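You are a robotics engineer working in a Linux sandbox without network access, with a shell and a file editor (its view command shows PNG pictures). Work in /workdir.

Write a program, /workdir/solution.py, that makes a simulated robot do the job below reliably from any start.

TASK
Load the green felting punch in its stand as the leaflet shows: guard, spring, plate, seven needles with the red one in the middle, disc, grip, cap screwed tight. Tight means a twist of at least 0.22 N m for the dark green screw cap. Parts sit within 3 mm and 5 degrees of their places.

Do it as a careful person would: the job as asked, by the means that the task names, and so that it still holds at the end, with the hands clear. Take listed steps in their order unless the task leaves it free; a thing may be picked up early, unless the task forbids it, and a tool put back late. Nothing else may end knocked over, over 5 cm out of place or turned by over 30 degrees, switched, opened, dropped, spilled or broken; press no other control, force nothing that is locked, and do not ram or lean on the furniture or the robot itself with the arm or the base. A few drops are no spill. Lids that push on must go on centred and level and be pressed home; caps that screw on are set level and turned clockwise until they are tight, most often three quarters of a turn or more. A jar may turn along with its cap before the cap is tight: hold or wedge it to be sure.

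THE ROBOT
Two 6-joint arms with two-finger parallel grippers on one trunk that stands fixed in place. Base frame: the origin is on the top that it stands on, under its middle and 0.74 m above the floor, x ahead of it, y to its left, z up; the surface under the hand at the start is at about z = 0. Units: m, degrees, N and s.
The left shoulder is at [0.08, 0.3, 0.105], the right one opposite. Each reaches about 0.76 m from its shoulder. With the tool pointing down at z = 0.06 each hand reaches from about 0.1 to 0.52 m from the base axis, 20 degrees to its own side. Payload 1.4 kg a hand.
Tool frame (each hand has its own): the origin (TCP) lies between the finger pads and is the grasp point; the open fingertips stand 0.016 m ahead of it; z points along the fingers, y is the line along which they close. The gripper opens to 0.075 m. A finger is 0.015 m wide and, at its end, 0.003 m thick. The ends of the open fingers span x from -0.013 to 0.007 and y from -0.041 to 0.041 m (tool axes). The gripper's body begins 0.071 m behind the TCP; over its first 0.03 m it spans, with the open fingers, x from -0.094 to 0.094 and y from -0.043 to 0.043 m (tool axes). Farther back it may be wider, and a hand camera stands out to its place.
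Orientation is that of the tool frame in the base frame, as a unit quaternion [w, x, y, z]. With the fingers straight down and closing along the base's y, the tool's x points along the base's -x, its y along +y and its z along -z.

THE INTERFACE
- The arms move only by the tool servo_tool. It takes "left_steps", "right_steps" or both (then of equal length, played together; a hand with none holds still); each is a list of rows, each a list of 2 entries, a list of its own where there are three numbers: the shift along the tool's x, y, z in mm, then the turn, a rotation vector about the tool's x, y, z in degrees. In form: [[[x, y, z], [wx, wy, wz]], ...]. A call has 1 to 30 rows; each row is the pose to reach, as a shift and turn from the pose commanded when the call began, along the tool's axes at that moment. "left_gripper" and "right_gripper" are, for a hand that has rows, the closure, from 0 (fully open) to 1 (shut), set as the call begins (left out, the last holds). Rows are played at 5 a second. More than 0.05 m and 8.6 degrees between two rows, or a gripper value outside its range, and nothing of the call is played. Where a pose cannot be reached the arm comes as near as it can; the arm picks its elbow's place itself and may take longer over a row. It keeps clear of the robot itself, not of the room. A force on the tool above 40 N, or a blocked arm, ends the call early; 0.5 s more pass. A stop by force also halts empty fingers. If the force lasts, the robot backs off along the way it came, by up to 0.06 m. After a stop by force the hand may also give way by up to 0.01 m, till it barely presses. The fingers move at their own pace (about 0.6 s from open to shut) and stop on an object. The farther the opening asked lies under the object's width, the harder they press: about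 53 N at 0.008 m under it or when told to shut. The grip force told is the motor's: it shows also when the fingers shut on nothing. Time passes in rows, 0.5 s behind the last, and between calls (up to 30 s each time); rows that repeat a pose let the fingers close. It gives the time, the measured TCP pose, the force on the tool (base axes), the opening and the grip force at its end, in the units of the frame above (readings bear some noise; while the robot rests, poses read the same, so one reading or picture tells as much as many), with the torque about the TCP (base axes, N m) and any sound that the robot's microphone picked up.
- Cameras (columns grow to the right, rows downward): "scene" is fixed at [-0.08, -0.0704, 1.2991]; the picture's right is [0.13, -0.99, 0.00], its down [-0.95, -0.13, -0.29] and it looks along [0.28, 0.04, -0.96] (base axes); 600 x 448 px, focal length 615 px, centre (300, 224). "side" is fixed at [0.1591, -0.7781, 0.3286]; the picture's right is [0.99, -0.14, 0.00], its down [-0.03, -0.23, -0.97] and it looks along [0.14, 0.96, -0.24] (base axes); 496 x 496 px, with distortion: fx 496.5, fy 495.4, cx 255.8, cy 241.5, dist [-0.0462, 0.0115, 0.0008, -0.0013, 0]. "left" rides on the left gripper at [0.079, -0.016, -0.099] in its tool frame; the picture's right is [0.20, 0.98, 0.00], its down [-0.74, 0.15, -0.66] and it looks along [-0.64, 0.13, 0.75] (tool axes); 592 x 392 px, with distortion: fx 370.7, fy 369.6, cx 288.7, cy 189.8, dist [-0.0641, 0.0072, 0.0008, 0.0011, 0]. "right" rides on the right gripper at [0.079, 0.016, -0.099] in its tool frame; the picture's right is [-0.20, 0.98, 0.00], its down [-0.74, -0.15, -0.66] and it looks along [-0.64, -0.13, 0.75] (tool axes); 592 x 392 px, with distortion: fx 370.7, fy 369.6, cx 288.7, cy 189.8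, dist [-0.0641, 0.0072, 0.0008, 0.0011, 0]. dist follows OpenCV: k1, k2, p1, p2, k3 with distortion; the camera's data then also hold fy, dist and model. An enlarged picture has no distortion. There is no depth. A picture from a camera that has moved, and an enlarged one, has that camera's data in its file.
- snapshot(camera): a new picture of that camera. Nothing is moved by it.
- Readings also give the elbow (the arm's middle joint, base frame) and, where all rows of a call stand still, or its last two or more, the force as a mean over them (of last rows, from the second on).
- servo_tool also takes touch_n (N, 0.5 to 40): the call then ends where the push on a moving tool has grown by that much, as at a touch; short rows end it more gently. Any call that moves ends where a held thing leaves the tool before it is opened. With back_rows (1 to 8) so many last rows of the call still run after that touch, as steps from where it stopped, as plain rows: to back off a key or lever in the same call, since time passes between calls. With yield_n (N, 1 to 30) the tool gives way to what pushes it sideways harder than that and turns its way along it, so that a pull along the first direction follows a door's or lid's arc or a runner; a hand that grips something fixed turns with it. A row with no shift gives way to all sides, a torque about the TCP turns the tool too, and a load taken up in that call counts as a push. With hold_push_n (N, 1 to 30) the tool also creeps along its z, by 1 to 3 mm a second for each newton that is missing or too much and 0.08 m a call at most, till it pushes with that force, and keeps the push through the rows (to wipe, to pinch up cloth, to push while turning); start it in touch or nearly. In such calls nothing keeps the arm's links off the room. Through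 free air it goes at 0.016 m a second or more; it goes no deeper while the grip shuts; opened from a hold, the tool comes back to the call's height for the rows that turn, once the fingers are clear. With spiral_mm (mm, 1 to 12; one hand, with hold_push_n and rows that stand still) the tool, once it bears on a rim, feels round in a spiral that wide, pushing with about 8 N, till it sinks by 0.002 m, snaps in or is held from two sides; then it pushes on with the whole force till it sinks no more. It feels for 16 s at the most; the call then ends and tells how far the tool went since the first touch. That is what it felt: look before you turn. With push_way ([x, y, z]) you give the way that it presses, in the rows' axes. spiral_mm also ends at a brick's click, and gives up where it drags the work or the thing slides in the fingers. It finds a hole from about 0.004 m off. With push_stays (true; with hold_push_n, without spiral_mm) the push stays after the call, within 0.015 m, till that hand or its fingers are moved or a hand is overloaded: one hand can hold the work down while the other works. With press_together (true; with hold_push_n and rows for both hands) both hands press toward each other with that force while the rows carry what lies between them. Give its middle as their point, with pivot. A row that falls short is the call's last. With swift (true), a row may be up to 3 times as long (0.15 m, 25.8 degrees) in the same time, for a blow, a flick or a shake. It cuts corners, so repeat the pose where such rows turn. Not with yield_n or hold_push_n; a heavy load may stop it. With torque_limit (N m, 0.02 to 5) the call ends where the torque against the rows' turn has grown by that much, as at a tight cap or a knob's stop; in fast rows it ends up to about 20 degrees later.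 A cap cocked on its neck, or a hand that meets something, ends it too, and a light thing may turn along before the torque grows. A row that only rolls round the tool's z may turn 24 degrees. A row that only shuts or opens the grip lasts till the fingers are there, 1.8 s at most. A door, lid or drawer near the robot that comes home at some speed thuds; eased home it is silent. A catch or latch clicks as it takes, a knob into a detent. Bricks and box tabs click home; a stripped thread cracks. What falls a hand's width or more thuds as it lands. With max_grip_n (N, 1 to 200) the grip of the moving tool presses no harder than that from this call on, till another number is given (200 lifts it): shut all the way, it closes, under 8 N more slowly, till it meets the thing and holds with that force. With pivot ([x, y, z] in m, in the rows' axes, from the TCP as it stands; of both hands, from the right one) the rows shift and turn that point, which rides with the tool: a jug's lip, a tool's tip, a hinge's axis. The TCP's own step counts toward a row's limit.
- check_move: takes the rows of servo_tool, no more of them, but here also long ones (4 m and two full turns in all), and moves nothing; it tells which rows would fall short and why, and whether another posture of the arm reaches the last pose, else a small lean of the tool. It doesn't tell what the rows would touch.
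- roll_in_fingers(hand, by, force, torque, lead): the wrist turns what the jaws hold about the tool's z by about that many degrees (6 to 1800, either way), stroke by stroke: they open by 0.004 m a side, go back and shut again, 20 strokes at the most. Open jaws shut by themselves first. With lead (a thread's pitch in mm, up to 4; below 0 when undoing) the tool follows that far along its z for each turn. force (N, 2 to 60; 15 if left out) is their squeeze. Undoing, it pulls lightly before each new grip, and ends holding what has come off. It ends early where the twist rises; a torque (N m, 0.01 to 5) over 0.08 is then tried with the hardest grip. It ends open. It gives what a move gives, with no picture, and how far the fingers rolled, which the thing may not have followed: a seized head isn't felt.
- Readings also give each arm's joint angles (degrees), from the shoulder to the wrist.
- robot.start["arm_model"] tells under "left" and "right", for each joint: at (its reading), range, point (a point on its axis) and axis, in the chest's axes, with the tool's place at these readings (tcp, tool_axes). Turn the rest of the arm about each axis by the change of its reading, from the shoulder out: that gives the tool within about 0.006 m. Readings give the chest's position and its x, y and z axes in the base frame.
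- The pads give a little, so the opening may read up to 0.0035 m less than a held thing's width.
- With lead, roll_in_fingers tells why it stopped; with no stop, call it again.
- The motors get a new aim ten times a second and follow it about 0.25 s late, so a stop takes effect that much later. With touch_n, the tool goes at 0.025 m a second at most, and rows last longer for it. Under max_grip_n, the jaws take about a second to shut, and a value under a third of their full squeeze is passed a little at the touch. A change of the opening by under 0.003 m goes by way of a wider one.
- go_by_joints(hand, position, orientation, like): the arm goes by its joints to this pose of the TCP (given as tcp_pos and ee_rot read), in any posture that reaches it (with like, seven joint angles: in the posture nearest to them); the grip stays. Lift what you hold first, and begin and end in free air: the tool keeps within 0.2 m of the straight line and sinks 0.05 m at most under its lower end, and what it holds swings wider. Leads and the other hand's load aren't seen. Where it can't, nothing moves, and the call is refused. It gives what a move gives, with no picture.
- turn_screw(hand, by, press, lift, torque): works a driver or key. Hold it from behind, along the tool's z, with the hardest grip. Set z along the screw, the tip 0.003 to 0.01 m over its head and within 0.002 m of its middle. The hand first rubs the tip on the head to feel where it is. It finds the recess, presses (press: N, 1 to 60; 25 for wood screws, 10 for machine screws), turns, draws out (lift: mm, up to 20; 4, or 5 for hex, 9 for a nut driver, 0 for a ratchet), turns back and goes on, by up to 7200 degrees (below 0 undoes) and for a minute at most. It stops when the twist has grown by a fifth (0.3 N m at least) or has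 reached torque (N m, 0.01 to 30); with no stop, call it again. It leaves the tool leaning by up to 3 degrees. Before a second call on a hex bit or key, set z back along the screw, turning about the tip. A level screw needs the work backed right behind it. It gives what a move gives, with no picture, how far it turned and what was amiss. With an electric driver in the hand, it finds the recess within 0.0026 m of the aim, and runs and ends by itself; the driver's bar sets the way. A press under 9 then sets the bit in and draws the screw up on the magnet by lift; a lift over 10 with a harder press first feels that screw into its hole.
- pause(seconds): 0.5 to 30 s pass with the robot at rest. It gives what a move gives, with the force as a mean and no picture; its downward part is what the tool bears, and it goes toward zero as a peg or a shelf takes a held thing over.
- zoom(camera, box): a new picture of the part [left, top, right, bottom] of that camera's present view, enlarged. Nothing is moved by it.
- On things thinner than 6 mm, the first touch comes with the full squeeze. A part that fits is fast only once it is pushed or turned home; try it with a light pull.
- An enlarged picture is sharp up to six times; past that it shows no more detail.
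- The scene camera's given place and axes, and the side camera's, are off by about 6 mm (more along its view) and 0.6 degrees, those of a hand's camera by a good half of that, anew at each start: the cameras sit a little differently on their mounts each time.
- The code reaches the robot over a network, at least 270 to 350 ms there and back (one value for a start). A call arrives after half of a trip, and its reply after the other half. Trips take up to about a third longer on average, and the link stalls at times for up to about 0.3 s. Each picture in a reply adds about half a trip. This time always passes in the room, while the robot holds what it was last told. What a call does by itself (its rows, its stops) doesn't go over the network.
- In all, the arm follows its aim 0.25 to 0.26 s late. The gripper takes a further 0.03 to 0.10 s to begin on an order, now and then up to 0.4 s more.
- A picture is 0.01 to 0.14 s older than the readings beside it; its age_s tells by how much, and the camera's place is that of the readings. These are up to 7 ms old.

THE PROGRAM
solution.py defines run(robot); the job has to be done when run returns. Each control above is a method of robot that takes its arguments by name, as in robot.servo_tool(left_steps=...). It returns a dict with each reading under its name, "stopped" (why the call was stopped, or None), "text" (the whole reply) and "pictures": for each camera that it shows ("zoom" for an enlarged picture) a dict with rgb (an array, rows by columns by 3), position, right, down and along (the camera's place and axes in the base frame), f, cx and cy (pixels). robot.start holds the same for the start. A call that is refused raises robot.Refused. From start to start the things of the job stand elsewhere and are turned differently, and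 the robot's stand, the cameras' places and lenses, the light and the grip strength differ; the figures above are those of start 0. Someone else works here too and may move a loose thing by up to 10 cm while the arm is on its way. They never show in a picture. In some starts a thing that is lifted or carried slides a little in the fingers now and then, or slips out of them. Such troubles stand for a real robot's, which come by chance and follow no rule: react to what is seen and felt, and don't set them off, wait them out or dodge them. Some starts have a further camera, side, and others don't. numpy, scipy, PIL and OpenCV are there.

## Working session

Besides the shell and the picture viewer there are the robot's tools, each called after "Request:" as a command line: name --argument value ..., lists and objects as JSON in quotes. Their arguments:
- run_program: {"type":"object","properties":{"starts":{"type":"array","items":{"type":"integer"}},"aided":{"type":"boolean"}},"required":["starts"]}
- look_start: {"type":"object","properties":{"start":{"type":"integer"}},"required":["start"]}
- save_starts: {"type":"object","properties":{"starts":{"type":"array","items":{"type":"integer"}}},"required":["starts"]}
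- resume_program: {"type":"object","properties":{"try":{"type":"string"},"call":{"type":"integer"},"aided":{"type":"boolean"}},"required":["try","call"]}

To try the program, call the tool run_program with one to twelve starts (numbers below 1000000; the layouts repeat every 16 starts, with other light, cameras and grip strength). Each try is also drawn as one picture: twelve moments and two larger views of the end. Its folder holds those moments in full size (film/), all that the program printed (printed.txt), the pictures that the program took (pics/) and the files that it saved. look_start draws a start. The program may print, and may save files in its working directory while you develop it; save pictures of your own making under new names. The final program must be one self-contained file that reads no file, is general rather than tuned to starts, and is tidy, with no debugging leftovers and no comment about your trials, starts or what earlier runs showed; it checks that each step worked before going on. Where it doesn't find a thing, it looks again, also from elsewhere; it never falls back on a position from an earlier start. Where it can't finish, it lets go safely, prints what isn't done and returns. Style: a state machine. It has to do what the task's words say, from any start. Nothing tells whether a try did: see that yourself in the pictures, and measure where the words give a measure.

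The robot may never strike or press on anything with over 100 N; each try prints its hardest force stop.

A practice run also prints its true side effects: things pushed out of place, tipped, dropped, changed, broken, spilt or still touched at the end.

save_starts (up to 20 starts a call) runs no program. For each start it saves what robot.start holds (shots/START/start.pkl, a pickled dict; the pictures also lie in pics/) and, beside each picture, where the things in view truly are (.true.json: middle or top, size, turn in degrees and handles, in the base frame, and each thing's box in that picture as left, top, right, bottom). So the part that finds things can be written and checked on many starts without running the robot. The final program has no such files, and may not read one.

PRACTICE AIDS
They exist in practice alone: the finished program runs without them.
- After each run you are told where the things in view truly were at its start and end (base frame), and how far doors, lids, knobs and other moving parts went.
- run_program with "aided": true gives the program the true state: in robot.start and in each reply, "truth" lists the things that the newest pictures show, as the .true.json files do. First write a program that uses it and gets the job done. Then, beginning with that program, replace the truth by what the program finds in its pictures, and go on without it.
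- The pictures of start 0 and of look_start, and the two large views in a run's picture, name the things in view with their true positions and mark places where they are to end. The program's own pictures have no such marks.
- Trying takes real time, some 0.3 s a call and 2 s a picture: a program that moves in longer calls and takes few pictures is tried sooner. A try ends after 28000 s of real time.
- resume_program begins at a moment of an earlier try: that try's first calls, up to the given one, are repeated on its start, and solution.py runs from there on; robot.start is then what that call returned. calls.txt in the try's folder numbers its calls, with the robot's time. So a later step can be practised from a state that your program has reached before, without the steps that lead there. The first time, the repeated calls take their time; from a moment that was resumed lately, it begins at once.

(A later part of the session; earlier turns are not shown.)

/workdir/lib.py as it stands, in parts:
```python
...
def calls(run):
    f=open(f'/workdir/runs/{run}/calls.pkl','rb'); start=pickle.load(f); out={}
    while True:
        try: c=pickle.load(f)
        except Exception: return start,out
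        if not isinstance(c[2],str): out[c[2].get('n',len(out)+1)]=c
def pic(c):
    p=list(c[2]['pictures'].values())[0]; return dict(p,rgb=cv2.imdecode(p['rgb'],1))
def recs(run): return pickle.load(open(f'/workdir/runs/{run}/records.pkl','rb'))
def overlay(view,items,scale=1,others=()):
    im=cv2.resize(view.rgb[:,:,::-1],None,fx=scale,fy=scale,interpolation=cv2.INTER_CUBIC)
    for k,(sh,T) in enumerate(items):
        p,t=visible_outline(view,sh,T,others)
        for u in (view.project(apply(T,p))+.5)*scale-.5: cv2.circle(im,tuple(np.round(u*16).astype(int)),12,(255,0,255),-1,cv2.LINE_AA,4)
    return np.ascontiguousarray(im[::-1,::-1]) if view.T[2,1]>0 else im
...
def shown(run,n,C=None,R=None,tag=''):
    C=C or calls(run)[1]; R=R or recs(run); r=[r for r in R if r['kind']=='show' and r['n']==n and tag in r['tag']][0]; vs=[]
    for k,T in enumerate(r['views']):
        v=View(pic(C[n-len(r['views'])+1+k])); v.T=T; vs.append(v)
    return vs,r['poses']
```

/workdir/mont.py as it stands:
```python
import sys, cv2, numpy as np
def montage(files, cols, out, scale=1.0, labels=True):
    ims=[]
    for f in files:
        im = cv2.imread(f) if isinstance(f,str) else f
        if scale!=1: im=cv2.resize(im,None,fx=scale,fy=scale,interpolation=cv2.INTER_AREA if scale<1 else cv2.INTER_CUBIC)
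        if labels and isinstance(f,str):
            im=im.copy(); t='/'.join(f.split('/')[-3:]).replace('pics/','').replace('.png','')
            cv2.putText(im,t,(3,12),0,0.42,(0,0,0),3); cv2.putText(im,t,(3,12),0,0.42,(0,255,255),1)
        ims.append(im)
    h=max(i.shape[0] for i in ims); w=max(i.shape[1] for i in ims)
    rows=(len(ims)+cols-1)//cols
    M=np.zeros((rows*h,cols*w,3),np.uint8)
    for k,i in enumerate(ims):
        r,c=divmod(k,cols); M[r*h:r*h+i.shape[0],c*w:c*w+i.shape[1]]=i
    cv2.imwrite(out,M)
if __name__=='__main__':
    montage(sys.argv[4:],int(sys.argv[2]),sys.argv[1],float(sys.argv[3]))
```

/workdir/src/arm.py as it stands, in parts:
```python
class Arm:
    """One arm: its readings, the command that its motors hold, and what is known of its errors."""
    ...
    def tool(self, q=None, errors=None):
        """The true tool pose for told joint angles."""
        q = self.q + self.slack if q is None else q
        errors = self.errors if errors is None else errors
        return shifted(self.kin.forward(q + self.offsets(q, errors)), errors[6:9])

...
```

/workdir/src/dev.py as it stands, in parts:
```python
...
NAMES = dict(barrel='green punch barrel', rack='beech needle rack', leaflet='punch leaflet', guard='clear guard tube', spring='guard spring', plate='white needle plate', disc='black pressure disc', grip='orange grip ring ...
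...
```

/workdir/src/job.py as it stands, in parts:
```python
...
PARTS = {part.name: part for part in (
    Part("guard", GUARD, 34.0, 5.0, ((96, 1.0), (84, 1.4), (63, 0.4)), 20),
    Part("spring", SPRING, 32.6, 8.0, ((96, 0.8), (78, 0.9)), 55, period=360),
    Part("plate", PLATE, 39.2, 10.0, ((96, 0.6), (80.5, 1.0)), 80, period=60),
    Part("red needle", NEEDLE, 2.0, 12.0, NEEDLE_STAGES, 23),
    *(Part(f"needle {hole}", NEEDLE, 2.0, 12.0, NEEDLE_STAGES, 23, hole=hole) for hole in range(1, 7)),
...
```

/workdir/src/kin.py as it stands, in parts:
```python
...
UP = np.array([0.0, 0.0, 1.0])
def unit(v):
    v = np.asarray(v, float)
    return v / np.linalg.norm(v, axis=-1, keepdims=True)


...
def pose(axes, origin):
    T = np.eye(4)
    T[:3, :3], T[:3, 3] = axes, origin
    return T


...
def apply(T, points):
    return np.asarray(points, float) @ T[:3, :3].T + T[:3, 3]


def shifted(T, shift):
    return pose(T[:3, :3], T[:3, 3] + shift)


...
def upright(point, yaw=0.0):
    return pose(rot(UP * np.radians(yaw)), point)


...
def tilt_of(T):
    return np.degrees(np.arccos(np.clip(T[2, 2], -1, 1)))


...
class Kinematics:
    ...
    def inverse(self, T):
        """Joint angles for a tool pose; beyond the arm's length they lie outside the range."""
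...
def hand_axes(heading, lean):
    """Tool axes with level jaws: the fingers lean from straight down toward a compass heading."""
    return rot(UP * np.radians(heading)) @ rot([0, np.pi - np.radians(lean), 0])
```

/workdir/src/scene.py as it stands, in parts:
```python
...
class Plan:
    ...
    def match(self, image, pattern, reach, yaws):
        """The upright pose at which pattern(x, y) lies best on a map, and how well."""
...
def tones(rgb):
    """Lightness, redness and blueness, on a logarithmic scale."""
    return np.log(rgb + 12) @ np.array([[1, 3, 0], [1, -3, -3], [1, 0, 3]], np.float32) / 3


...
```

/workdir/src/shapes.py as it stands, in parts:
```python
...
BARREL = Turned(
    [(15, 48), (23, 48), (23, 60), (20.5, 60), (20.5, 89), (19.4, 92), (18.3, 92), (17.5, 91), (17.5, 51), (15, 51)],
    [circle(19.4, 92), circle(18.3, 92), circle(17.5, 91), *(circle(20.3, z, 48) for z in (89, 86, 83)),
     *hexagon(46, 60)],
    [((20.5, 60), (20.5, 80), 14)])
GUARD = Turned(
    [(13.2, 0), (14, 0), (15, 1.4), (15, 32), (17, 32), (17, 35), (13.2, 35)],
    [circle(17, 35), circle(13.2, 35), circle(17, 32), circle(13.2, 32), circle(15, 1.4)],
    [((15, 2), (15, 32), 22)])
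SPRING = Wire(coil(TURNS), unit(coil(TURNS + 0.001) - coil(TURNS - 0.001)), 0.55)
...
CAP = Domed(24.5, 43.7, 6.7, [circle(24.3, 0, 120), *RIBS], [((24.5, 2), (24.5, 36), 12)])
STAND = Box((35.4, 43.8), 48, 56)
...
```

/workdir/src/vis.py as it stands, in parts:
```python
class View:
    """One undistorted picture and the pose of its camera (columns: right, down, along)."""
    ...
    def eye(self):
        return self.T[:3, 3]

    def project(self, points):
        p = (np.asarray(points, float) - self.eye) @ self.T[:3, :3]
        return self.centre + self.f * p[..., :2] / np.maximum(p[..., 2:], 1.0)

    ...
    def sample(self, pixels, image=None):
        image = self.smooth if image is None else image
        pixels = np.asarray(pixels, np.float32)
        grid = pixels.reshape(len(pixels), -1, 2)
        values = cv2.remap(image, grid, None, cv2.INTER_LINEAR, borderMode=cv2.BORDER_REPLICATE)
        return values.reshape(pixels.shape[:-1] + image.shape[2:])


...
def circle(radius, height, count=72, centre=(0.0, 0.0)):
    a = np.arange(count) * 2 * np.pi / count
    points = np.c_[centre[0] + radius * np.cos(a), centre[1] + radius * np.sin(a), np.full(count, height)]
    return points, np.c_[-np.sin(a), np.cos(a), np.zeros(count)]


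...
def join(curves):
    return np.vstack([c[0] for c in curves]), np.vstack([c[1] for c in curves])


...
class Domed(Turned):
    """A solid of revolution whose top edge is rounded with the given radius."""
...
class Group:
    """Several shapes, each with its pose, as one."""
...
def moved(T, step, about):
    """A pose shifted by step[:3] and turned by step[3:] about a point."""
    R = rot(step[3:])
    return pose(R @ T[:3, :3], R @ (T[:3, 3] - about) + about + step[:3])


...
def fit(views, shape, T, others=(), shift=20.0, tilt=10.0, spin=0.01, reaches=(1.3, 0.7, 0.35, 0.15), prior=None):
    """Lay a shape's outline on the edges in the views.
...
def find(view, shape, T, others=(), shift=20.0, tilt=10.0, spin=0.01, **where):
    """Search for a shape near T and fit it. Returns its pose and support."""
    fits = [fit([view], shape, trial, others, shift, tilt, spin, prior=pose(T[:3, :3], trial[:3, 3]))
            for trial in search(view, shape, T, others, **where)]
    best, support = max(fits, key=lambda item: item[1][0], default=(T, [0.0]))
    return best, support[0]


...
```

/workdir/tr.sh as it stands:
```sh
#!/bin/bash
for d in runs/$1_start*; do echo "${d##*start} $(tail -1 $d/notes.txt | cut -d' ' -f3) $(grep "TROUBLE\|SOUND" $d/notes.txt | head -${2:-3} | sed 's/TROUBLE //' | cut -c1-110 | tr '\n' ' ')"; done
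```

View /workdir/v/g.jpg

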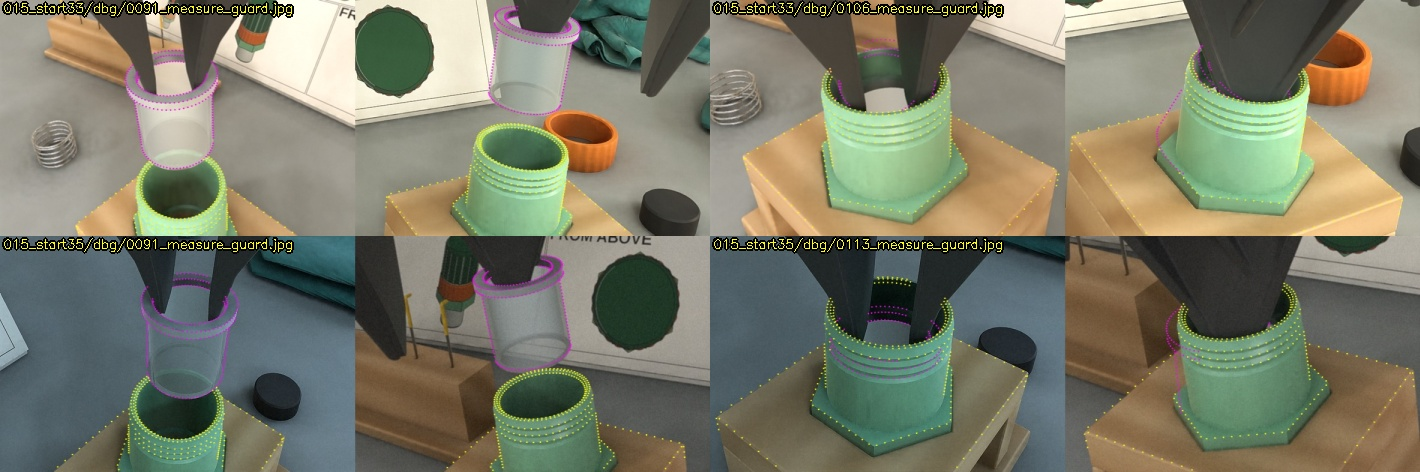

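```bash
cd /workdir && cat > an_ch.py <<'E'
import re,glob,sys,numpy as np
for d in sorted(glob.glob(f'runs/{sys.argv[1]}_start*')):
    out=[];last=None
    for l in open(d+'/notes.txt'):
        m=re.match(r'\[(\d+)\] measure (.*) foot .*change \[([^\]]*)\]',l)
        if m:
            c=np.array(m[3].split(),float); n=np.linalg.norm(c)
            if m[2]!=last: out.append(f"{m[2][:2]}{m[2][-1] if m[2][-1].isdigit() else ''} {np.hypot(*c[:2]):.0f}/{c[2]:.0f}")
            elif n>1.8: out[-1]+=f"(+{np.hypot(*c[:2]):.0f}/{c[2]:.0f})"
            last=m[2]
    print(d.split('start')[-1],'; '.join(out))
E
python3 an_ch.py 014; python3 an_ch.py 013;  grep -h "placed" runs/014_start{37,38,39,41,43}/notes.txt | grep -v needle | sed -E 's/ +/ /g; s/\[ /[/g; s/ \]/]/g' | sort -k3,3 | cut -c1-150
```

```text
32 gu 9/1(+5/0); sp 2/2
33 gu 1/-0; sp 2/-3(+2/-0)
34 gu 1/-0; sp 0/-0; pl 0/0; re 1/0; ne1 0/-1; ne2 1/1; ne3 3/0; ne4 1/-0; ne5 1/-0
35 gu 0/0; sp 2/2; pl 0/-0; re 3/0; ne1 1/-1; ne2 1/0; ne3 2/0; ne4 2/4; ne5 2/1; ne6 2/-0; di 1/-0; gr 4/-0
36 gu 3/1; sp 4/4
37 gu 0/-1; sp 1/-2; pl 0/-0; re 3/0; ne1 1/-0; ne2 3/2; ne3 1/2; ne4 1/0; ne5 1/-0; ne6 2/2; di 1/1; gr 1/0; ca 2/-0
38 gu 1/0; sp 1/1; pl 0/-0; re 1/0; ne1 1/0; ne2 0/0; ne3 1/0; ne4 1/0; ne5 1/1; ne6 3/2; di 1/0; gr 2/-1; ca 1/1
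39 gu 3/-0; sp 1/-1; pl 1/0; re 1/0; ne1 2/1; ne2 2/1; ne3 1/-0; ne4 2/1; ne5 2/0; ne6 5/4; di 0/1; gr 1/-4; ca 1/1(+1/-4)
40 gu 1/-1; sp 1/-1; pl 1/-0; re 2/-1; ne1 0/-1; ne2 1/0; ne3 1/-0
41 gu 1/-0; sp 1/1; pl 0/-0; re 1/0; ne1 2/-1; ne2 1/1; ne3 2/1; ne4 3/1; ne5 5/4; ne6 1/-2; di 0/0; gr 1/-0; ca 1/0
42 gu 1/-0; sp 1/1(+0/-2); pl 1/-0; re 0/-1; ne1 0/-1; ne2 1/-1; ne3 1/-2; ne4 1/-0; ne5 1/2; ne6 0/2
43 gu 0/-0(+3/-2); sp 3/-1; pl 1/0; re 0/0; ne1 1/-0; ne2 0/-0; ne3 0/0; ne4 1/0; ne5 0/-0; ne6 1/-0; di 1/1; gr 0/0; ca 0/1
11 ca 1/1
12 ca 0/0
13 
14 ca 1/0
15 ca 0/-1
19 ca 0/-0
[630] placed cap True [-0.08 -0.49 89.09] 1.45 3.84 [0.65 0.56] TRUE [0. 0.] t0 z[0.089, 0.133]
[643] placed cap True [-0.36 -0.44 89.22] 0.18 1.07 [0.72 0.64] TRUE [0. 0.] t0 z[0.089, 0.133]
[678] placed cap True [0.17 -0.88 87.91] 0.6 11.2 [0.41 0.51] TRUE [0. 0.] t0 z[0.089, 0.133]
[680] placed cap True [0.55 -0.02 87.92] 0.6 2.96 [0.52 0.62] TRUE [0. 0.] t0 z[0.089, 0.133]
[696] placed cap True [0.24 -0.57 87.8] 0.69 1.48 [0.65 0.51] TRUE [0. 0.] t0 z[0.089, 0.133]
[502] placed disc True [-0.56 0.04 101.8] 0.32 0.36 [0.7 0.43] TRUE [-2. 1.] t0 z[0.102, 0.116]
[507] placed disc True [0.35 -0.18 101.79] 0.26 0.3 [0.7 0.65] TRUE [0. 0.] t0 z[0.102, 0.116]
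[527] placed disc True [-0.33 -0.39 102.02] 2.72 2.72 [0.62 0.57] TRUE [-1. 0.] t3 z[0.101, 0.117]
[536] placed disc True [-0.19 -0.42 101.8] 0.12 0.12 [0.66 0.66] TRUE [-1. 1.] t0 z[0.102, 0.116]
[543] placed disc True [-0.05 0.19 101.86] 0.08 0.08 [0.68 0.62] TRUE [-1. 1.] t0 z[0.102, 0.116]
[545] placed grip True [0.38 0.46 60.16] 0.26 0.26 [0.67 0.76] TRUE [0. 1.] t0 z[0.06, 0.08]
[562] placed grip True [0.76 0.11 60.16] 0.77 0.78 [0.72 0.72] TRUE [0. 0.] t0 z[0.06, 0.08]
[575] placed grip True [-0.47 0.37 60.19] 0.71 0.72 [0.64 0.79] TRUE [1. 0.] t0 z[0.06, 0.08]
[579] placed grip True [-0.45 -0.49 59.83] 0.5 0.5 [0.69 0.66] TRUE [-1. 0.] t0 z[0.06, 0.08]
[587] placed grip True [0.58 -0.57 60.22] 0.4 0.46 [0.6 0.75] TRUE [0. 1.] t0 z[0.06, 0.08]
[117] placed guard False [-2.44 3.72 29.04] 5.97 5.97 [0.34 0.34] TRUE [0. 1.] t0 z[0.02, 0.055]
[117] placed guard False [2.21 -3.01 15.54] 0.51 0.51 [0.54 0.54] TRUE [0. 0.] t0 z[0.02, 0.055]
[117] placed guard True [-0.89 -0.61 21.9] 0.37 0.38 [0.77 0.77] TRUE [0. 0.] t0 z[0.02, 0.055]
[140] placed guard True [-0.32 -0.73 19.8] 0.61 0.61 [0.76 0.76] TRUE [0. 0.] t0 z[0.02, 0.055]
[145] placed guard False [-5.44 0.71 37.23] 11.14 11.14 [0.27 0.27] TRUE [0. 0.] t0 z[0.02, 0.055]
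[187] placed plate True [0.22 -0.7 79.91] 0.15 0.2 [0.81 0.74] TRUE [0. -1.] t0 z[0.08, 0.105]
[191] placed plate True [-0.08 0.05 79.84] 0.34 1.3 [0.69 0.67] TRUE [0. 0.] t0 z[0.08, 0.105]
[191] placed plate True [0.19 0.24 79.86] 0.3 0.71 [0.6 0.78] TRUE [-1. 0.] t0 z[0.08, 0.105]
[222] placed plate True [0.3 0.07 79.96] 0.63 0.8 [0.62 0.57] TRUE [0. 0.] t0 z[0.08, 0.105]
[224] placed plate True [-0.15 0.92 80.02] 0.13 0.33 [0.86 0.74] TRUE [-1. 1.] t0 z[0.08, 0.105]
[150] placed spring True [-2.57 -0.52 56.94] 3.38 151.37 [0.49 0.4] TRUE [0. 0.] t0 z[0.055, 0.079]
[155] placed spring True [-0.3 -0.86 55.48] 0.89 12.29 [0.66 0.69] TRUE [0. -1.] t0 z[0.055, 0.079]
[159] placed spring False [-5.66 0.99 60.11] 4.47 117.72 [0.3 0.24] TRUE [-1. 0.] t0 z[0.055, 0.079]
[181] placed spring False [-2.31 3.18 58.31] 3.21 39.55 [0.6 0.31] TRUE [0. -1.] t0 z[0.055, 0.079]
[185] placed spring True [-0.27 -0.27 55.48] 1.18 1.54 [0.62 0.64] TRUE [0. 0.] t0 z[0.055, 0.079]
```

```bash
cd /workdir && cat > mkpl.py <<'E'
from lib import *
import glob
out=[]
for d in sorted(sum([glob.glob(f'runs/{p}_start*') for p in sys.argv[2:]],[])):
    run=d[5:]; C=calls(run)[1]; R=recs(run)
    S=sorted((int(os.path.basename(f)[:-4]),f) for f in glob.glob(d+'/state/*.pkl'))
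    for r in R:
        if r['kind']=='show' and (r['tag'].startswith('placed') or r['tag'] in('cap','lost')):
            s=pickle.load(open([f for n,f in S if n<r['n']][-1],'rb')); vs,poses=shown(run,r['n'],C,R,r['tag'])
            out.append(dict(run=run,n=r['n'],tag=r['tag'],pics=[pic(C[r['n']-len(vs)+1+k]) for k in range(len(vs))],T=[v.T for v in vs],poses=poses,job=s['job'],truth=C[r['n']][2].get('truth')))
pickle.dump(out,open(sys.argv[1],'wb')); print(len(out))
E
cat >> lib.py <<'E'
def vws(x):
    vs=[View(p) for p in x['pics']]
    for v,T in zip(vs,x['T']): v.T=T
    return vs
def tru(x,name): return next((t for t in x['truth'] or [] if t['name']==NAMES[name]),{})
E
python3 mkpl.py PL.pkl 014 015; cat > an_pl.py <<'E'
from lib import *
X=pickle.load(open('PL.pkl','rb')); ims=[]
for x in X:
    if x['tag'] in('placed guard','placed spring'):
        vs=vws(x); b=x['job']['places']['barrel']; oth=[(BARREL,b),(STAND,b)]
        T,g=fit(vs[:1],GUARD,b@upright(UP*20),oth,shift=.1,tilt=.1,reaches=(.7,.35,.15))
        sp=[fit(vs,SPRING,b@upright(UP*55,a),oth,shift=.1,tilt=.3,spin=5,reaches=(.7,.35,.15)) for a in range(0,360,30)]; S,s=max(sp,key=lambda i:sum(i[1]))
        print(x['run'],x['tag'][7:],tru(x,'guard').get('foot_top_z'),np.array(g),np.array(s),round(np.degrees(np.arcsin(unit(vs[0].eye-apply(b,UP*80))[2]))))
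        if x['run'][-2:] in('38','39','41','33') and x['run'][:3]=='014': ims.append(overlay(vs[0],[(GUARD,T)] if 'guard' in x['tag'] else [(SPRING,S)],others=oth))
montage(ims,4,'v/g.jpg',.6)
E
python3 an_pl.py | sort -k2,2 -s
```

```text
193
014_start32 guard [0.049, 0.089] [0.] [0.08 0.18] 59
014_start33 guard [0.05, 0.087] [0.] [0.04 0.09] 52
014_start34 guard [0.02, 0.055] [0.] [0.17 0.29] 67
014_start35 guard [0.02, 0.055] [0.] [0.2  0.22] 67
014_start36 guard [0.049, 0.088] [0.] [0.15 0.08] 59
014_start37 guard [0.02, 0.055] [0.] [0.21 0.15] 69
014_start38 guard [0.02, 0.055] [0.] [0.2  0.21] 52
014_start39 guard [0.02, 0.055] [0.] [0.25 0.2 ] 59
014_start40 guard [0.02, 0.055] [0.] [0.14 0.13] 60
014_start41 guard [0.02, 0.055] [0.] [0.22 0.14] 51
014_start42 guard [0.02, 0.055] [0.] [0.15 0.16] 51
014_start43 guard [0.02, 0.055] [0.] [0.22 0.12] 69
015_start32 guard [0.02, 0.055] [0.] [0.11 0.26] 60
014_start34 spring [0.02, 0.055] [0.] [0.75 0.67] 44
014_start35 spring [0.02, 0.055] [0.] [0.8  0.55] 47
014_start37 spring [0.02, 0.055] [0.] [0.49 0.69] 47
014_start38 spring [0.02, 0.055] [0.] [0.64 0.52] 47
014_start39 spring [0.02, 0.055] [0.] [0.51 0.6 ] 46
014_start40 spring [0.02, 0.055] [0.] [0.54 0.63] 45
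014_start41 spring [0.02, 0.055] [0.] [0.51 0.63] 46
014_start42 spring [0.02, 0.055] [0.] [0.64 0.89] 45
014_start43 spring [0.02, 0.055] [0.] [0.67 0.71] 44
```

View /workdir/v/g.jpg

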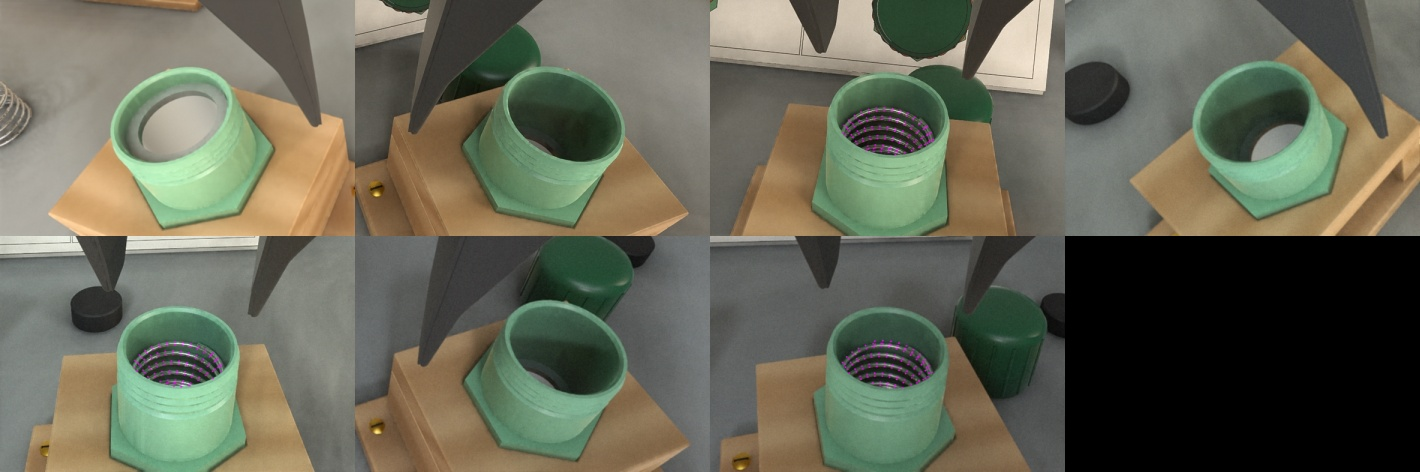

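```bash
cd /workdir && cat > an_pl.py <<'E'
from lib import *
X=pickle.load(open('PL.pkl','rb')); ims=[]
for x in X:
    if x['tag'] in('placed guard',):
        vs=vws(x); b=x['job']['places']['barrel']; oth=[(BARREL,b)]
        T,g=fit(vs[:1],GUARD,b@upright(UP*20),oth,shift=.1,tilt=.1,reaches=(.7,.35,.15))
        hs=[fit(vs,GUARD,moved(b@upright(UP*51.5),np.r_[0,0,0,circle(.09,0,6)[0][k]],apply(b,UP*85)),oth,shift=1,tilt=2) for k in range(6)]; H,h=max(hs,key=lambda i:sum(i[1]))
        tt=[]
        for v in vs:
            far=unit((b[:3,3]-v.eye)*[1,1,0]); inner=b[:3,3]+17.5*far+np.outer(np.arange(77,82),UP); top=b[:3,3]+17.5*far+np.outer([89.5,90,90.5],UP); outer=b[:3,3]-20.5*far+np.outer(np.arange(66,78),UP)
            tt+=[np.median(tones(v.sample(v.project(inner))),0)-np.median(tones(v.sample(v.project(outer))),0)]
        print(x['run'],tru(x,'guard').get('foot_top_z'),np.array(g),np.array(h),(H-b)[:3,3],round(tilt_of(H),1),*tt)
E
python3 an_pl.py
```

```text
014_start32 [0.049, 0.089] [0.12] [0.9  0.92] [-0.18  2.81 51.17] 5.8 [-0.4   0.24  0.18] [0.01 0.25 0.2 ]
014_start33 [0.05, 0.087] [0.11] [0.84 0.94] [-1.2  -1.77 51.18] 4.5 [-0.32  0.23  0.18] [-0.08  0.23  0.18]
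014_start34 [0.02, 0.055] [0.8] [0.26 0.19] [-2.58 -1.35 51.87] 4.7 [-0.64  0.01 -0.01] [-0.72 -0.07 -0.01]
014_start35 [0.02, 0.055] [0.78] [0.23 0.19] [-2.51  1.36 52.31] 3.8 [-0.68  0.02  0.  ] [-0.73 -0.02  0.01]
014_start36 [0.049, 0.088] [0.14] [0.9 0.9] [-1.74  2.56 51.02] 6.5 [-0.5   0.23  0.2 ] [0.   0.25 0.2 ]
014_start37 [0.02, 0.055] [0.8] [0.22 0.16] [-1.85 -1.12 51.93] 3.1 [-0.62 -0.03 -0.05] [-0.49 -0.06  0.01]
014_start38 [0.02, 0.055] [0.48] [0.19 0.18] [ 0.71 -3.76 51.57] 6.9 [-0.53 -0.03  0.03] [-0.69 -0.06 -0.02]
014_start39 [0.02, 0.055] [0.59] [0.17 0.21] [-1.3  -0.54 52.03] 2.4 [-0.62 -0.01 -0.01] [-0.56 -0.05  0.03]
014_start40 [0.02, 0.055] [0.68] [0.24 0.08] [ 1.8   3.4  52.09] 8.2 [-0.85  0.07  0.01] [-0.6  -0.08  0.08]
014_start41 [0.02, 0.055] [0.55] [0.18 0.16] [ 3.03 -2.66 51.61] 7.1 [-0.54 -0.01  0.03] [-0.66 -0.04  0.  ]
014_start42 [0.02, 0.055] [0.39] [0.19 0.14] [-2.29  1.32 52.15] 3.5 [-0.71  0.02  0.08] [-0.77 -0.01 -0.  ]
014_start43 [0.02, 0.055] [0.7] [0.22 0.1 ] [-1.49 -1.03 52.84] 1.8 [-0.64 -0.02 -0.01] [-0.5  -0.06  0.  ]
015_start32 [0.02, 0.055] [0.24] [0.13 0.19] [ 3.09  0.55 52.44] 7.8 [-0.54 -0.04  0.01] [-0.73 -0.06 -0.03]
```

```bash
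cd /workdir && cat > an_reg.py <<'E'
import re,glob,sys,numpy as np,collections
np.set_printoptions(precision=2,suppress=True)
D=collections.defaultdict(list)
for d in sorted(glob.glob(f'runs/{sys.argv[1]}_start*')):
    for l in open(d+'/notes.txt'):
        m=re.match(r'\[(\d+)\] STATE (\w+) (\w*)',l)
        if m: st=m[3] or 'screw'
        m=re.match(r'\[(\d+)\] +register \w+ \[([^\]]*)\] (.*)',l)
        if m: D[st].append((np.linalg.norm(np.array(m[2].split(),float)),float(m[3])))
for k,v in D.items():
    v=np.array(v); print(k,len(v),'support',np.percentile(v[:,1],[0,5,25,50,90]),'shift',np.percentile(v[:,0],[50,90,99,100]))
E
python3 an_reg.py 014; cat > an_pl.py <<'E'
from lib import *
X=pickle.load(open('PL.pkl','rb')); ims=[]
BARE = Domed(24.5, 43.7, 6.7, [circle(24.3, 0, 120)], [((24.5, 2), (24.5, 36), 12)]); R=[]
for x in [x for x in X if x['tag']=='lost']+[x for x in X if x['tag']=='cap'][::3]:
    vs=vws(x); b=x['job']['places']['barrel']; f=x['job']['fitted']
    for v in vs:
        r=[]
        for cap in (CAP,BARE):
            st=Group([(STAND,np.eye(4)),(BARREL,np.eye(4))]+[(cap if n=='cap' else PARTS[n].shape,T) for n,T in f.items() if n in('plate','disc','grip','cap')])
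            T,s=find(v,st,b,tilt=.1,spin=.1,span=8,depths=(0,)); r+=[s,np.linalg.norm(apply(T,UP*95)-apply(b,UP*95))]
        r.append(fit([v],st,shifted(b,v.T[:3,0]*4+v.T[:3,1]*3),tilt=.1,spin=.1)[1][0]); R.append(r)
        if x['tag']=='lost': print(x['run'],x['n'],list(f)[-1],np.array(r))
        if s<.45 and len(ims)<6: ims.append(overlay(v,[(st,T)]))
print(np.percentile(R,[0,10,50,90,100],axis=0)); montage(ims,3,'v/g.jpg',.9)
E
python3 an_pl.py
```

```text
guard 186 support [0.64 0.69 0.78 0.81 0.85] shift [0.42 2.12 4.49 5.19]
spring 172 support [0.58 0.66 0.71 0.74 0.81] shift [0.54 2.01 5.31 6.77]
plate 84 support [0.47 0.6  0.72 0.76 0.82] shift [0.53 1.07 2.44 3.57]
red 100 support [0.58 0.65 0.72 0.77 0.86] shift [0.44 1.67 2.29 4.16]
needle 524 support [0.22 0.59 0.68 0.74 0.84] shift [0.39 1.06 2.65 9.6 ]
disc 64 support [0.38 0.51 0.58 0.66 0.79] shift [0.33 1.53 3.78 4.37]
grip 99 support [0.33 0.45 0.53 0.59 0.75] shift [0.72 1.66 2.57 3.35]
cap 92 support [0.49 0.54 0.6  0.64 0.77] shift [0.69 1.73 3.48 3.86]
screw 158 support [0.33 0.4  0.49 0.54 0.64] shift [0.8  2.5  5.37 7.79]
014_start34 470 needle 5 [0.26 9.6  0.26 9.6  0.15]
014_start34 478 needle 5 [0.22 8.45 0.22 8.45 0.14]
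014_start35 553 disc [0.31 0.46 0.31 0.46 0.19]
014_start35 572 disc [0.31 0.85 0.31 0.85 0.2 ]
014_start35 595 disc [0.28 0.36 0.28 0.36 0.2 ]
014_start35 612 disc [0.3  1.85 0.3  1.85 0.18]
014_start37 794 cap [0.54 0.22 0.62 0.25 0.19]
014_start37 821 cap [0.36 2.74 0.55 2.98 0.21]
014_start37 848 cap [0.34 2.1  0.49 2.73 0.21]
014_start37 925 cap [0.54 1.36 0.59 1.27 0.24]
014_start38 510 needle 6 [0.37 1.79 0.37 1.79 0.16]
014_start38 768 cap [0.43 2.03 0.51 1.9  0.23]
014_start38 807 cap [0.45 3.44 0.56 3.45 0.24]
014_start39 881 cap [0.4  1.06 0.52 0.79 0.23]
014_start39 908 cap [0.4  1.53 0.44 1.39 0.21]
014_start41 528 disc [0.29 0.53 0.29 0.53 0.16]
[[0.22 0.   0.22 0.02 0.13]
 [0.32 0.01 0.33 0.29 0.17]
 [0.45 1.04 0.54 1.15 0.2 ]
 [0.62 2.57 0.67 2.99 0.24]
 [0.73 9.6  0.76 9.6  0.27]]
```

View /workdir/v/g.jpg

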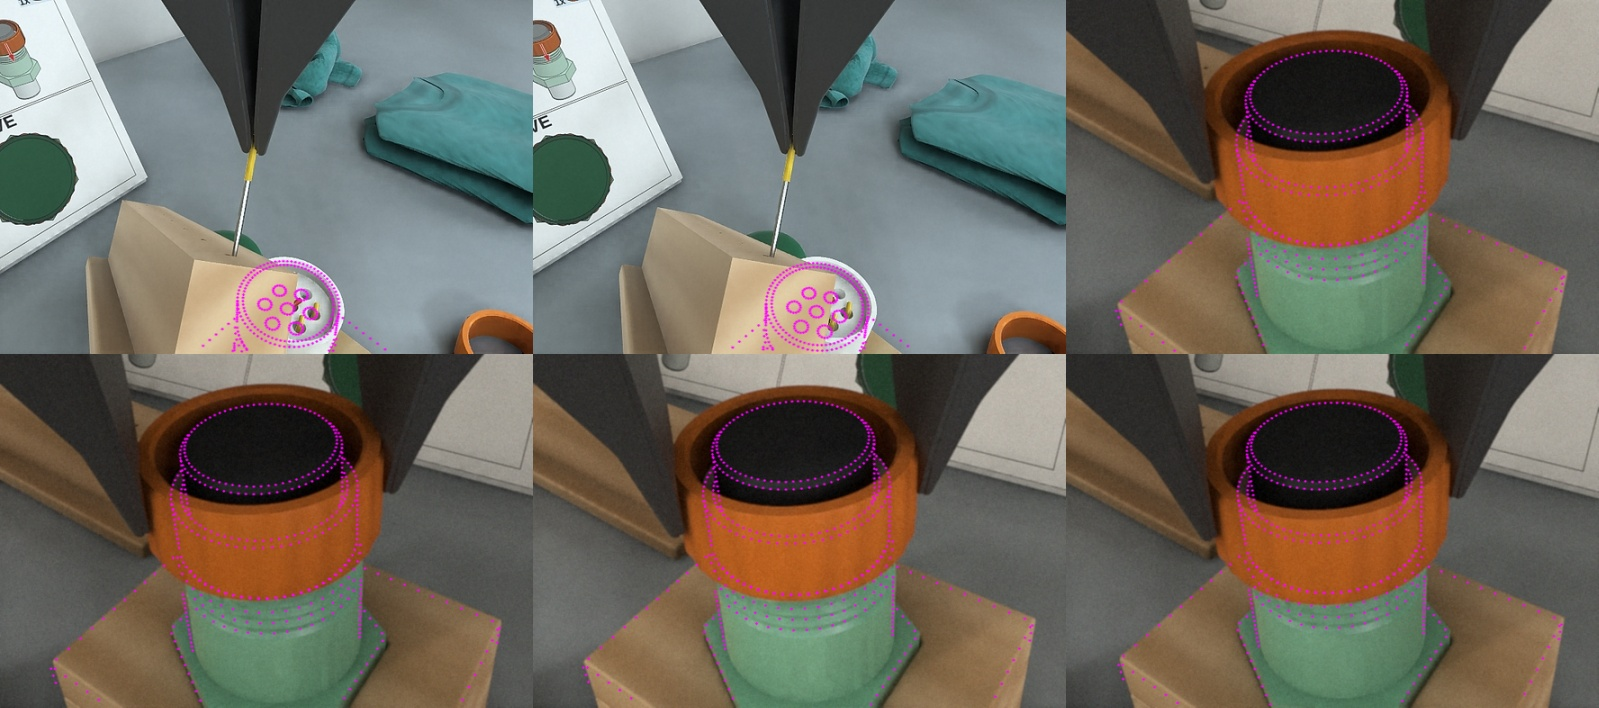

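```bash
cd /workdir && ./tr.sh 014 9 | cut -c1-700; grep -h "grasp plan" runs/014_start{40,42,43}/notes.txt | cut -d' ' -f4- | tr '\n' ';'; python3 - <<'E'
from lib import *
st,_=calls('015_start32'); print(st['arm_model']['left']['range']); a=Arm('left',st); print(a.kin.points,a.kin.tool[:3,3],a.rest)
E
```

```text
32 574.96 [229] insert the spring does not go in [250] insert the spring does not go in [269] insert the spring does not go in [289] insert the spring does not go in 
33 430.62 [150] insert the spring does not go in [168] insert the spring does not go in [184] insert the spring does not go in [205] insert the spring does not go in 
34 1062.69 [470] insert the left camera does not find the barrel [478] insert the left camera does not find the barrel [478] recover a pose is beyond the left arm's reach [478] recover a pose is beyond the left arm's reach [478] recover a pose is beyond the left arm's reach [478] recover a pose is beyond the left arm's reach 
35 1541.4 [192] read_rack the right arm was stopped: out of reach [553] insert the right camera does not find the barrel [572] insert the right camera does not find the barrel [595] insert the right camera does not find the barrel [612] insert the right camera does not find the barrel 
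36 562.86 [183] insert the spring does not go in [203] insert the spring does not go in [238] insert the spring does not go in [258] insert the spring does not go in 
37 3095.49 [562] pick the right arm was stopped: out of reach [794] screw the left camera does not find the barrel [821] tighten the left camera does not find the barrel [848] tighten the left camera does not find the barrel [925] screw the left camera does not find the barrel 
38 2651.3 [510] insert the left camera does not find the barrel [585] pick the cap is not where it was [606] pick the cap is not where it was [627] pick the cap is not where it was [768] screw the left camera does not find the barrel [807] screw the right camera does not find the barrel 
39 3460.53 [79] pick the guard is not where it was [584] pick the fingers do not get down beside the cap [881] prove the left camera does not find the barrel [908] tighten the left camera does not find the barrel 
40 735.34 [354] carry the needle 4 cannot be held over the barrel [355] carry the needle 4 cannot be held over the barrel [355] carry the needle 4 cannot be held over the barrel [355] carry the needle 4 cannot be held over the barrel [360] SOUND heard: thud 
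41 3351.97 [528] insert the right camera does not find the barrel 
42 1611.55 [133] insert a pose is beyond the left arm's reach [144] insert a pose is beyond the left arm's reach [559] pick the right arm was stopped: out of reach [695] pick the right arm was stopped: out of reach [831] pick the right arm was stopped: out of reach [947] pick the right arm was stopped: out of reach 
43 2832.69 [106] insert the guard is not seen in the hand [160] insert a pose is beyond the left arm's reach [612] pick the fingers do not get down beside the cap 
guard 0.98 right (30, 20, 0);spring 0.03 left (-50, 20, 0);plate 1.65 left (20, 20, 0);red needle 0.41 left (-30, 20, 0);needle 1 0.66 left (-40, 20, 0);needle 2 0.57 left (-40, 20, 0);needle 3 0.36 left (-30, 20, 0);needle 4 0.31 left (-20, 20, 0);guard 0.84 left (-80, 20, 0);spring 0.14 left (-80, 20, 0);plate 3.48 left (50, 20, 0);red needle 1.16 right (40, 20, 0);needle 1 0.28 right (40, 20, 0);needle 2 0.7 right (40, 20, 0);needle 3 1.63 right (40, 20, 0);needle 4 2.11 right (40, 20, 0);needle 5 1.65 left (-30, 25, 0);needle 6 1.35 left (-30, 25, 0);disc 33.27 right (50, -5, 6);disc 33.39 right (-60, -15, -6);disc 33.41 right (-50, -5, -6);disc 33.61 right (60, -15, 6);disc 33.27 right (50, -5, 6);disc 33.39 right (-60, -15, -6);disc 33.41 right (-50, -5, -6);disc 33.61 right (60, -15, 6);disc 33.27 right (50, -5, 6);disc 33.39 right (-60, -15, -6);disc 33.41 right (-50, -5, -6);disc 33.61 right (60, -15, 6);disc 33.27 right (50, -5, 6);disc 33.39 right (-60, -15, -6);disc 33.41 right (-50, -5, -6);disc 33.61 right (60, -15, 6);guard 0.06 right (80, 20, 0);spring 0.03 left (-50, 20, 0);plate 1.3 left (-50, 20, 0);plate 1.7 left (40, 20, 0);red needle 2.03 left (-20, 25, 0);needle 1 2.15 right (40, 20, 0);needle 2 2.52 left (-20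, 25, 0);needle 3 1.55 left (-20, 25, 0);needle 4 1.32 left (-20, 25, 0);needle 5 1.18 left (-20, 25, 0);needle 6 1.01 left (-20, 25, 0);disc 0.1 right (10, 20, 0);grip 0.3 right (20, 20, 0);cap 4.62 right (90, 10, 0);cap 5.22 right (-10, 5, 0);cap 5.4 left (-80, 30, 0);cap 4.62 right (90, 10, 0);cap 5.22 right (-10, 5, 0);cap 5.4 left (-80, 30, 0);[[-148.0, 173.0], [-88.0, 118.0], [0.0, 0.0], [2.0, 175.0], [-88.0, 88.0], [2.0, 178.0], [-118.0, 118.0]]
[[ 60.   300.    64.1 ]
 [ 80.   300.   105.  ]
 [ 80.   300.   369.08]
 [325.   300.   429.03]
 [399.01 300.   429.03]
 [434.31 300.   429.03]] [565.28 300.   384.97] [-34.54 -15.05  90.37  74.69  90.23   0.4 ]
```

```bash
cd /workdir && cat fake.py; cat > an_reach.py <<'E'
from lib import *
st,_=calls('015_start32'); A=[Arm(s,st) for s in('left','right')]
for s in range(16):
    tr={t['name']:t for f in glob.glob(f'shots/{s}/pics/*.true.json') for t in (lambda j:j if isinstance(j,list) else j['things'])(json.load(open(f)))}
    p={k:np.array(tr[v]['centre'][:2])*1000 for k,v in NAMES.items() if v in tr}
    print(s,p.get('barrel'),' '.join(f"{k[:3]} {np.linalg.norm(x-A[0].kin.base):.0f}/{np.linalg.norm(x-A[1].kin.base):.0f}" for k,x in p.items() if k!='leaflet'))
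a=A[0]
for z in (110,150,205):
  for lean in (10,20,30,40): print(z,lean,[(r,*a.kin.inverse(pose(hand_axes(0,lean),[60+r,300,z]))[2:4].round().astype(int).tolist()) for r in (300,350,400,430,460,490)])
E
python3 an_reach.py
```

```text
# dry run: ideal kinematic robot, blank pictures, vision stubbed
import sys,pickle,os,json,glob,time
os.makedirs('/tmp/fake'+sys.argv[1],exist_ok=True); src=open('/workdir/solution.py').read(); os.chdir('/tmp/fake'+sys.argv[1])
exec(compile(src,'/workdir/solution.py','exec'))
class Fake:
    class Refused(Exception): pass
    def __init__(s,st):
        s.start=pickle.load(open(f'/workdir/shots/{st}/start.pkl','rb'))
        s.start['truth']=[t for k in (st%16,st%16+16) for f in glob.glob(f'/workdir/shots/{k}/pics/*.true.json') for t in json.load(open(f))['things']]
        if st%16 in(1,13): s.start['truth'].append(dict(name='green punch barrel',centre=[.265,.02,.07] if st==1 else [.215,-.03,.07],yaw=-90))
        s.A={h:Arm(h,s.start) for h in('left','right')}; s.T={h:a.kin.forward(a.q) for h,a in s.A.items()}; s.w={h:.075 for h in s.A}; s.t=0
    def reply(s):
        r=dict(stopped=None,text='',time=s.t,truth=[])
        for h,T in s.T.items():
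            x,y,z,w=Rotation.from_matrix(T[:3,:3]).as_quat(); r.update({h+'_ee_rot':[w,x,y,z],h+'_tcp_pos':T[:3,3]/1000,h+'_gripper_width':s.w[h],h+'_wrist_force':[0,0,0],h+'_moment':[0,0,0]})
        return r
    def servo_tool(s,**k):
        for h in s.T:
            if h+'_steps' in k: a,b=k[h+'_steps'][-1]; s.T[h]=s.T[h]@pose(rot(np.radians(b)),a); s.t+=.9+.2*len(k[h+'_steps'])
            if h+'_gripper' in k: s.w[h]=.075*(1-k[h+'_gripper']) or s.w[h]-.012
        return s.reply()
    def go_by_joints(s,**k): s.t+=1; return s.reply()
    def check_move(s,**k): s.t+=.3; return dict(text='ok')
    def zoom(s,camera,box):
        p=dict(s.start['pictures'][camera]); s.t+=.5
        if camera in s.T: C=s.T[camera]@s.A[camera].told_mount; p.update(position=C[:3,3]/1000,right=C[:3,0],down=C[:3,1],along=C[:3,2])
        return dict(pictures=dict(zoom=p),truth=[])
Arm.LAG=Arm.LAG*0+.06; Arm.PLAY=Arm.PLAY*0
find=lambda v,s,T,*a,**k:(T,.9)
find_in_pair=lambda v,s,T,*a,**k:(T,[.9,.9])
fit=lambda v,s,T,*a,**k:(T,[.9]*len(v))
find_needle=lambda v,T,*a,**k:(T,[.9]*len(v))
COL=itertools.cycle([0,0,1,0,0,0,0])
needle_colours=lambda *a:np.array([[200,40,40.] if next(COL) else [200,190,40]])
show=lambda *a,**k:None
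def tp(n):
    t=[t for t in f.start['truth'] if t['name']==NAMES[n]]
    return upright(np.array(t[0]['centre'])*[1000,1000,0],t[0]['yaw']+90*(n in('barrel','rack','leaflet')))@upright([-97*(n=='leaflet'),0,0]) if t else None
find_leaflet=lambda v:tp('leaflet'); find_rack=lambda v:tp('rack'); find_round=lambda n,v,ok:tp(n) if ok(tp(n)[:3,3]) else None; find_standing=lambda v,s,T,sp:T
for st in sys.argv[1:]:
    DEV.update(n=0,log=None); t=time.time(); f=Fake(int(st))
    try: run(f)
    except Trouble as e: print('TROUBLE',e)
    print(st,DEV['n'],round(f.t),round(time.time()-t),' '.join(l.split('plan')[1].strip().replace('needle ','n').replace('left ','L').replace('right ','R').replace(', ',',') for l in open('notes.txt') if 'grasp plan' in l),[l for l in open('notes.txt') if 'TROUBLE' in l][:2])
0 [265. -80.] bar 432/301 rac 317/490 gua 418/484 spr 247/368 pla 140/526 dis 493/399 gri 510/244 cap 617/261
1 None rac 331/627 gua 461/166 spr 242/518 pla 145/633 dis 472/293 gri 518/361 cap 282/336
2 [265. -80.] bar 432/301 rac 332/499 gua 175/425 spr 237/401 pla 177/630 dis 332/308 gri 521/164 cap 481/393
3 [265. -80.] bar 432/301 rac 322/509 gua 171/511 spr 226/433 pla 215/542 dis 529/227 gri 424/189 cap 317/343
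4 [ 265. -130.] bar 476/266 gua 306/605 spr 319/298 pla 176/482 dis 505/150 gri 676/331 cap 524/365
5 [265. -80.] bar 432/301 rac 363/482 gua 502/405 spr 265/434 pla 184/552 dis 527/219 gri 482/173 cap 383/222
6 None rac 225/530 gua 268/368 spr 211/440 pla 149/464 dis 367/235 gri 591/327 cap 422/329
7 [265. -80.] bar 432/301 rac 350/531 gua 528/338 spr 288/391 pla 204/577 dis 479/421 gri 389/225 cap 567/195
8 [265. -80.] bar 432/301 rac 343/547 gua 437/200 spr 276/436 pla 133/559 dis 446/436 gri 535/374 cap 347/310
9 [215. -30.] bar 365/311 rac 258/514 gua 327/550 spr 196/441 pla 188/685 dis 543/272 gri 503/158 cap 471/287
10 [ 215. -130.] bar 457/230 gua 195/415 spr 283/335 pla 128/536 dis 608/78 gri 602/268 cap 426/197
11 [265. -80.] bar 432/301 rac 336/505 gua 349/256 spr 248/447 pla 137/596 dis 594/255 gri 526/332 cap 527/117
12 [265. -80.] bar 432/301 rac 308/521 gua 280/338 spr 309/370 pla 176/556 dis 574/212 gri 377/243 cap 471/187
13 None rac 336/484 gua 190/557 spr 207/485 pla 194/418 dis 375/226 gri 477/207 cap 555/278
14 [265. -80.] bar 432/301 rac 324/499 gua 464/155 spr 252/386 pla 218/390 dis 572/306 gri 507/187 cap 366/258
15 [265. -80.] bar 432/301 rac 369/492 gua 225/486 spr 301/402 pla 245/605 dis 467/162 gri 563/343 cap 381/254
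110 10 [(300, 100, 63), (350, 87, 66), (400, 70, 71), (430, 56, 76), (460, 35, 85), (490, 14, 94)]
110 20 [(300, 111, 52), (350, 99, 53), (400, 85, 55), (430, 75, 58), (460, 63, 63), (490, 47, 69)]
110 30 [(300, 121, 41), (350, 111, 40), (400, 99, 41), (430, 91, 42), (460, 82, 45), (490, 71, 48)]
110 40 [(300, 131, 29), (350, 122, 26), (400, 112, 26), (430, 105, 26), (460, 97, 28), (490, 88, 30)]
150 10 [(300, 91, 72), (350, 77, 75), (400, 58, 81), (430, 40, 88), (460, 14, 99), (490, 14, 98)]
150 20 [(300, 101, 61), (350, 90, 62), (400, 75, 65), (430, 64, 68), (460, 50, 73), (490, 19, 87)]
150 30 [(300, 112, 50), (350, 102, 49), (400, 90, 50), (430, 82, 51), (460, 72, 54), (490, 60, 58)]
150 40 [(300, 122, 39), (350, 114, 36), (400, 104, 35), (430, 97, 35), (460, 89, 37), (490, 79, 39)]
205 10 [(300, 75, 86), (350, 58, 90), (400, 25, 103), (430, 14, 106), (460, 14, 104), (490, 14, 102)]
205 20 [(300, 86, 74), (350, 74, 75), (400, 56, 80), (430, 40, 85), (460, 14, 97), (490, 14, 95)]
205 30 [(300, 97, 62), (350, 88, 61), (400, 75, 63), (430, 65, 65), (460, 53, 69), (490, 32, 77)]
205 40 [(300, 108, 51), (350, 100, 48), (400, 90, 47), (430, 83, 48), (460, 74, 50), (490, 63, 53)]
```

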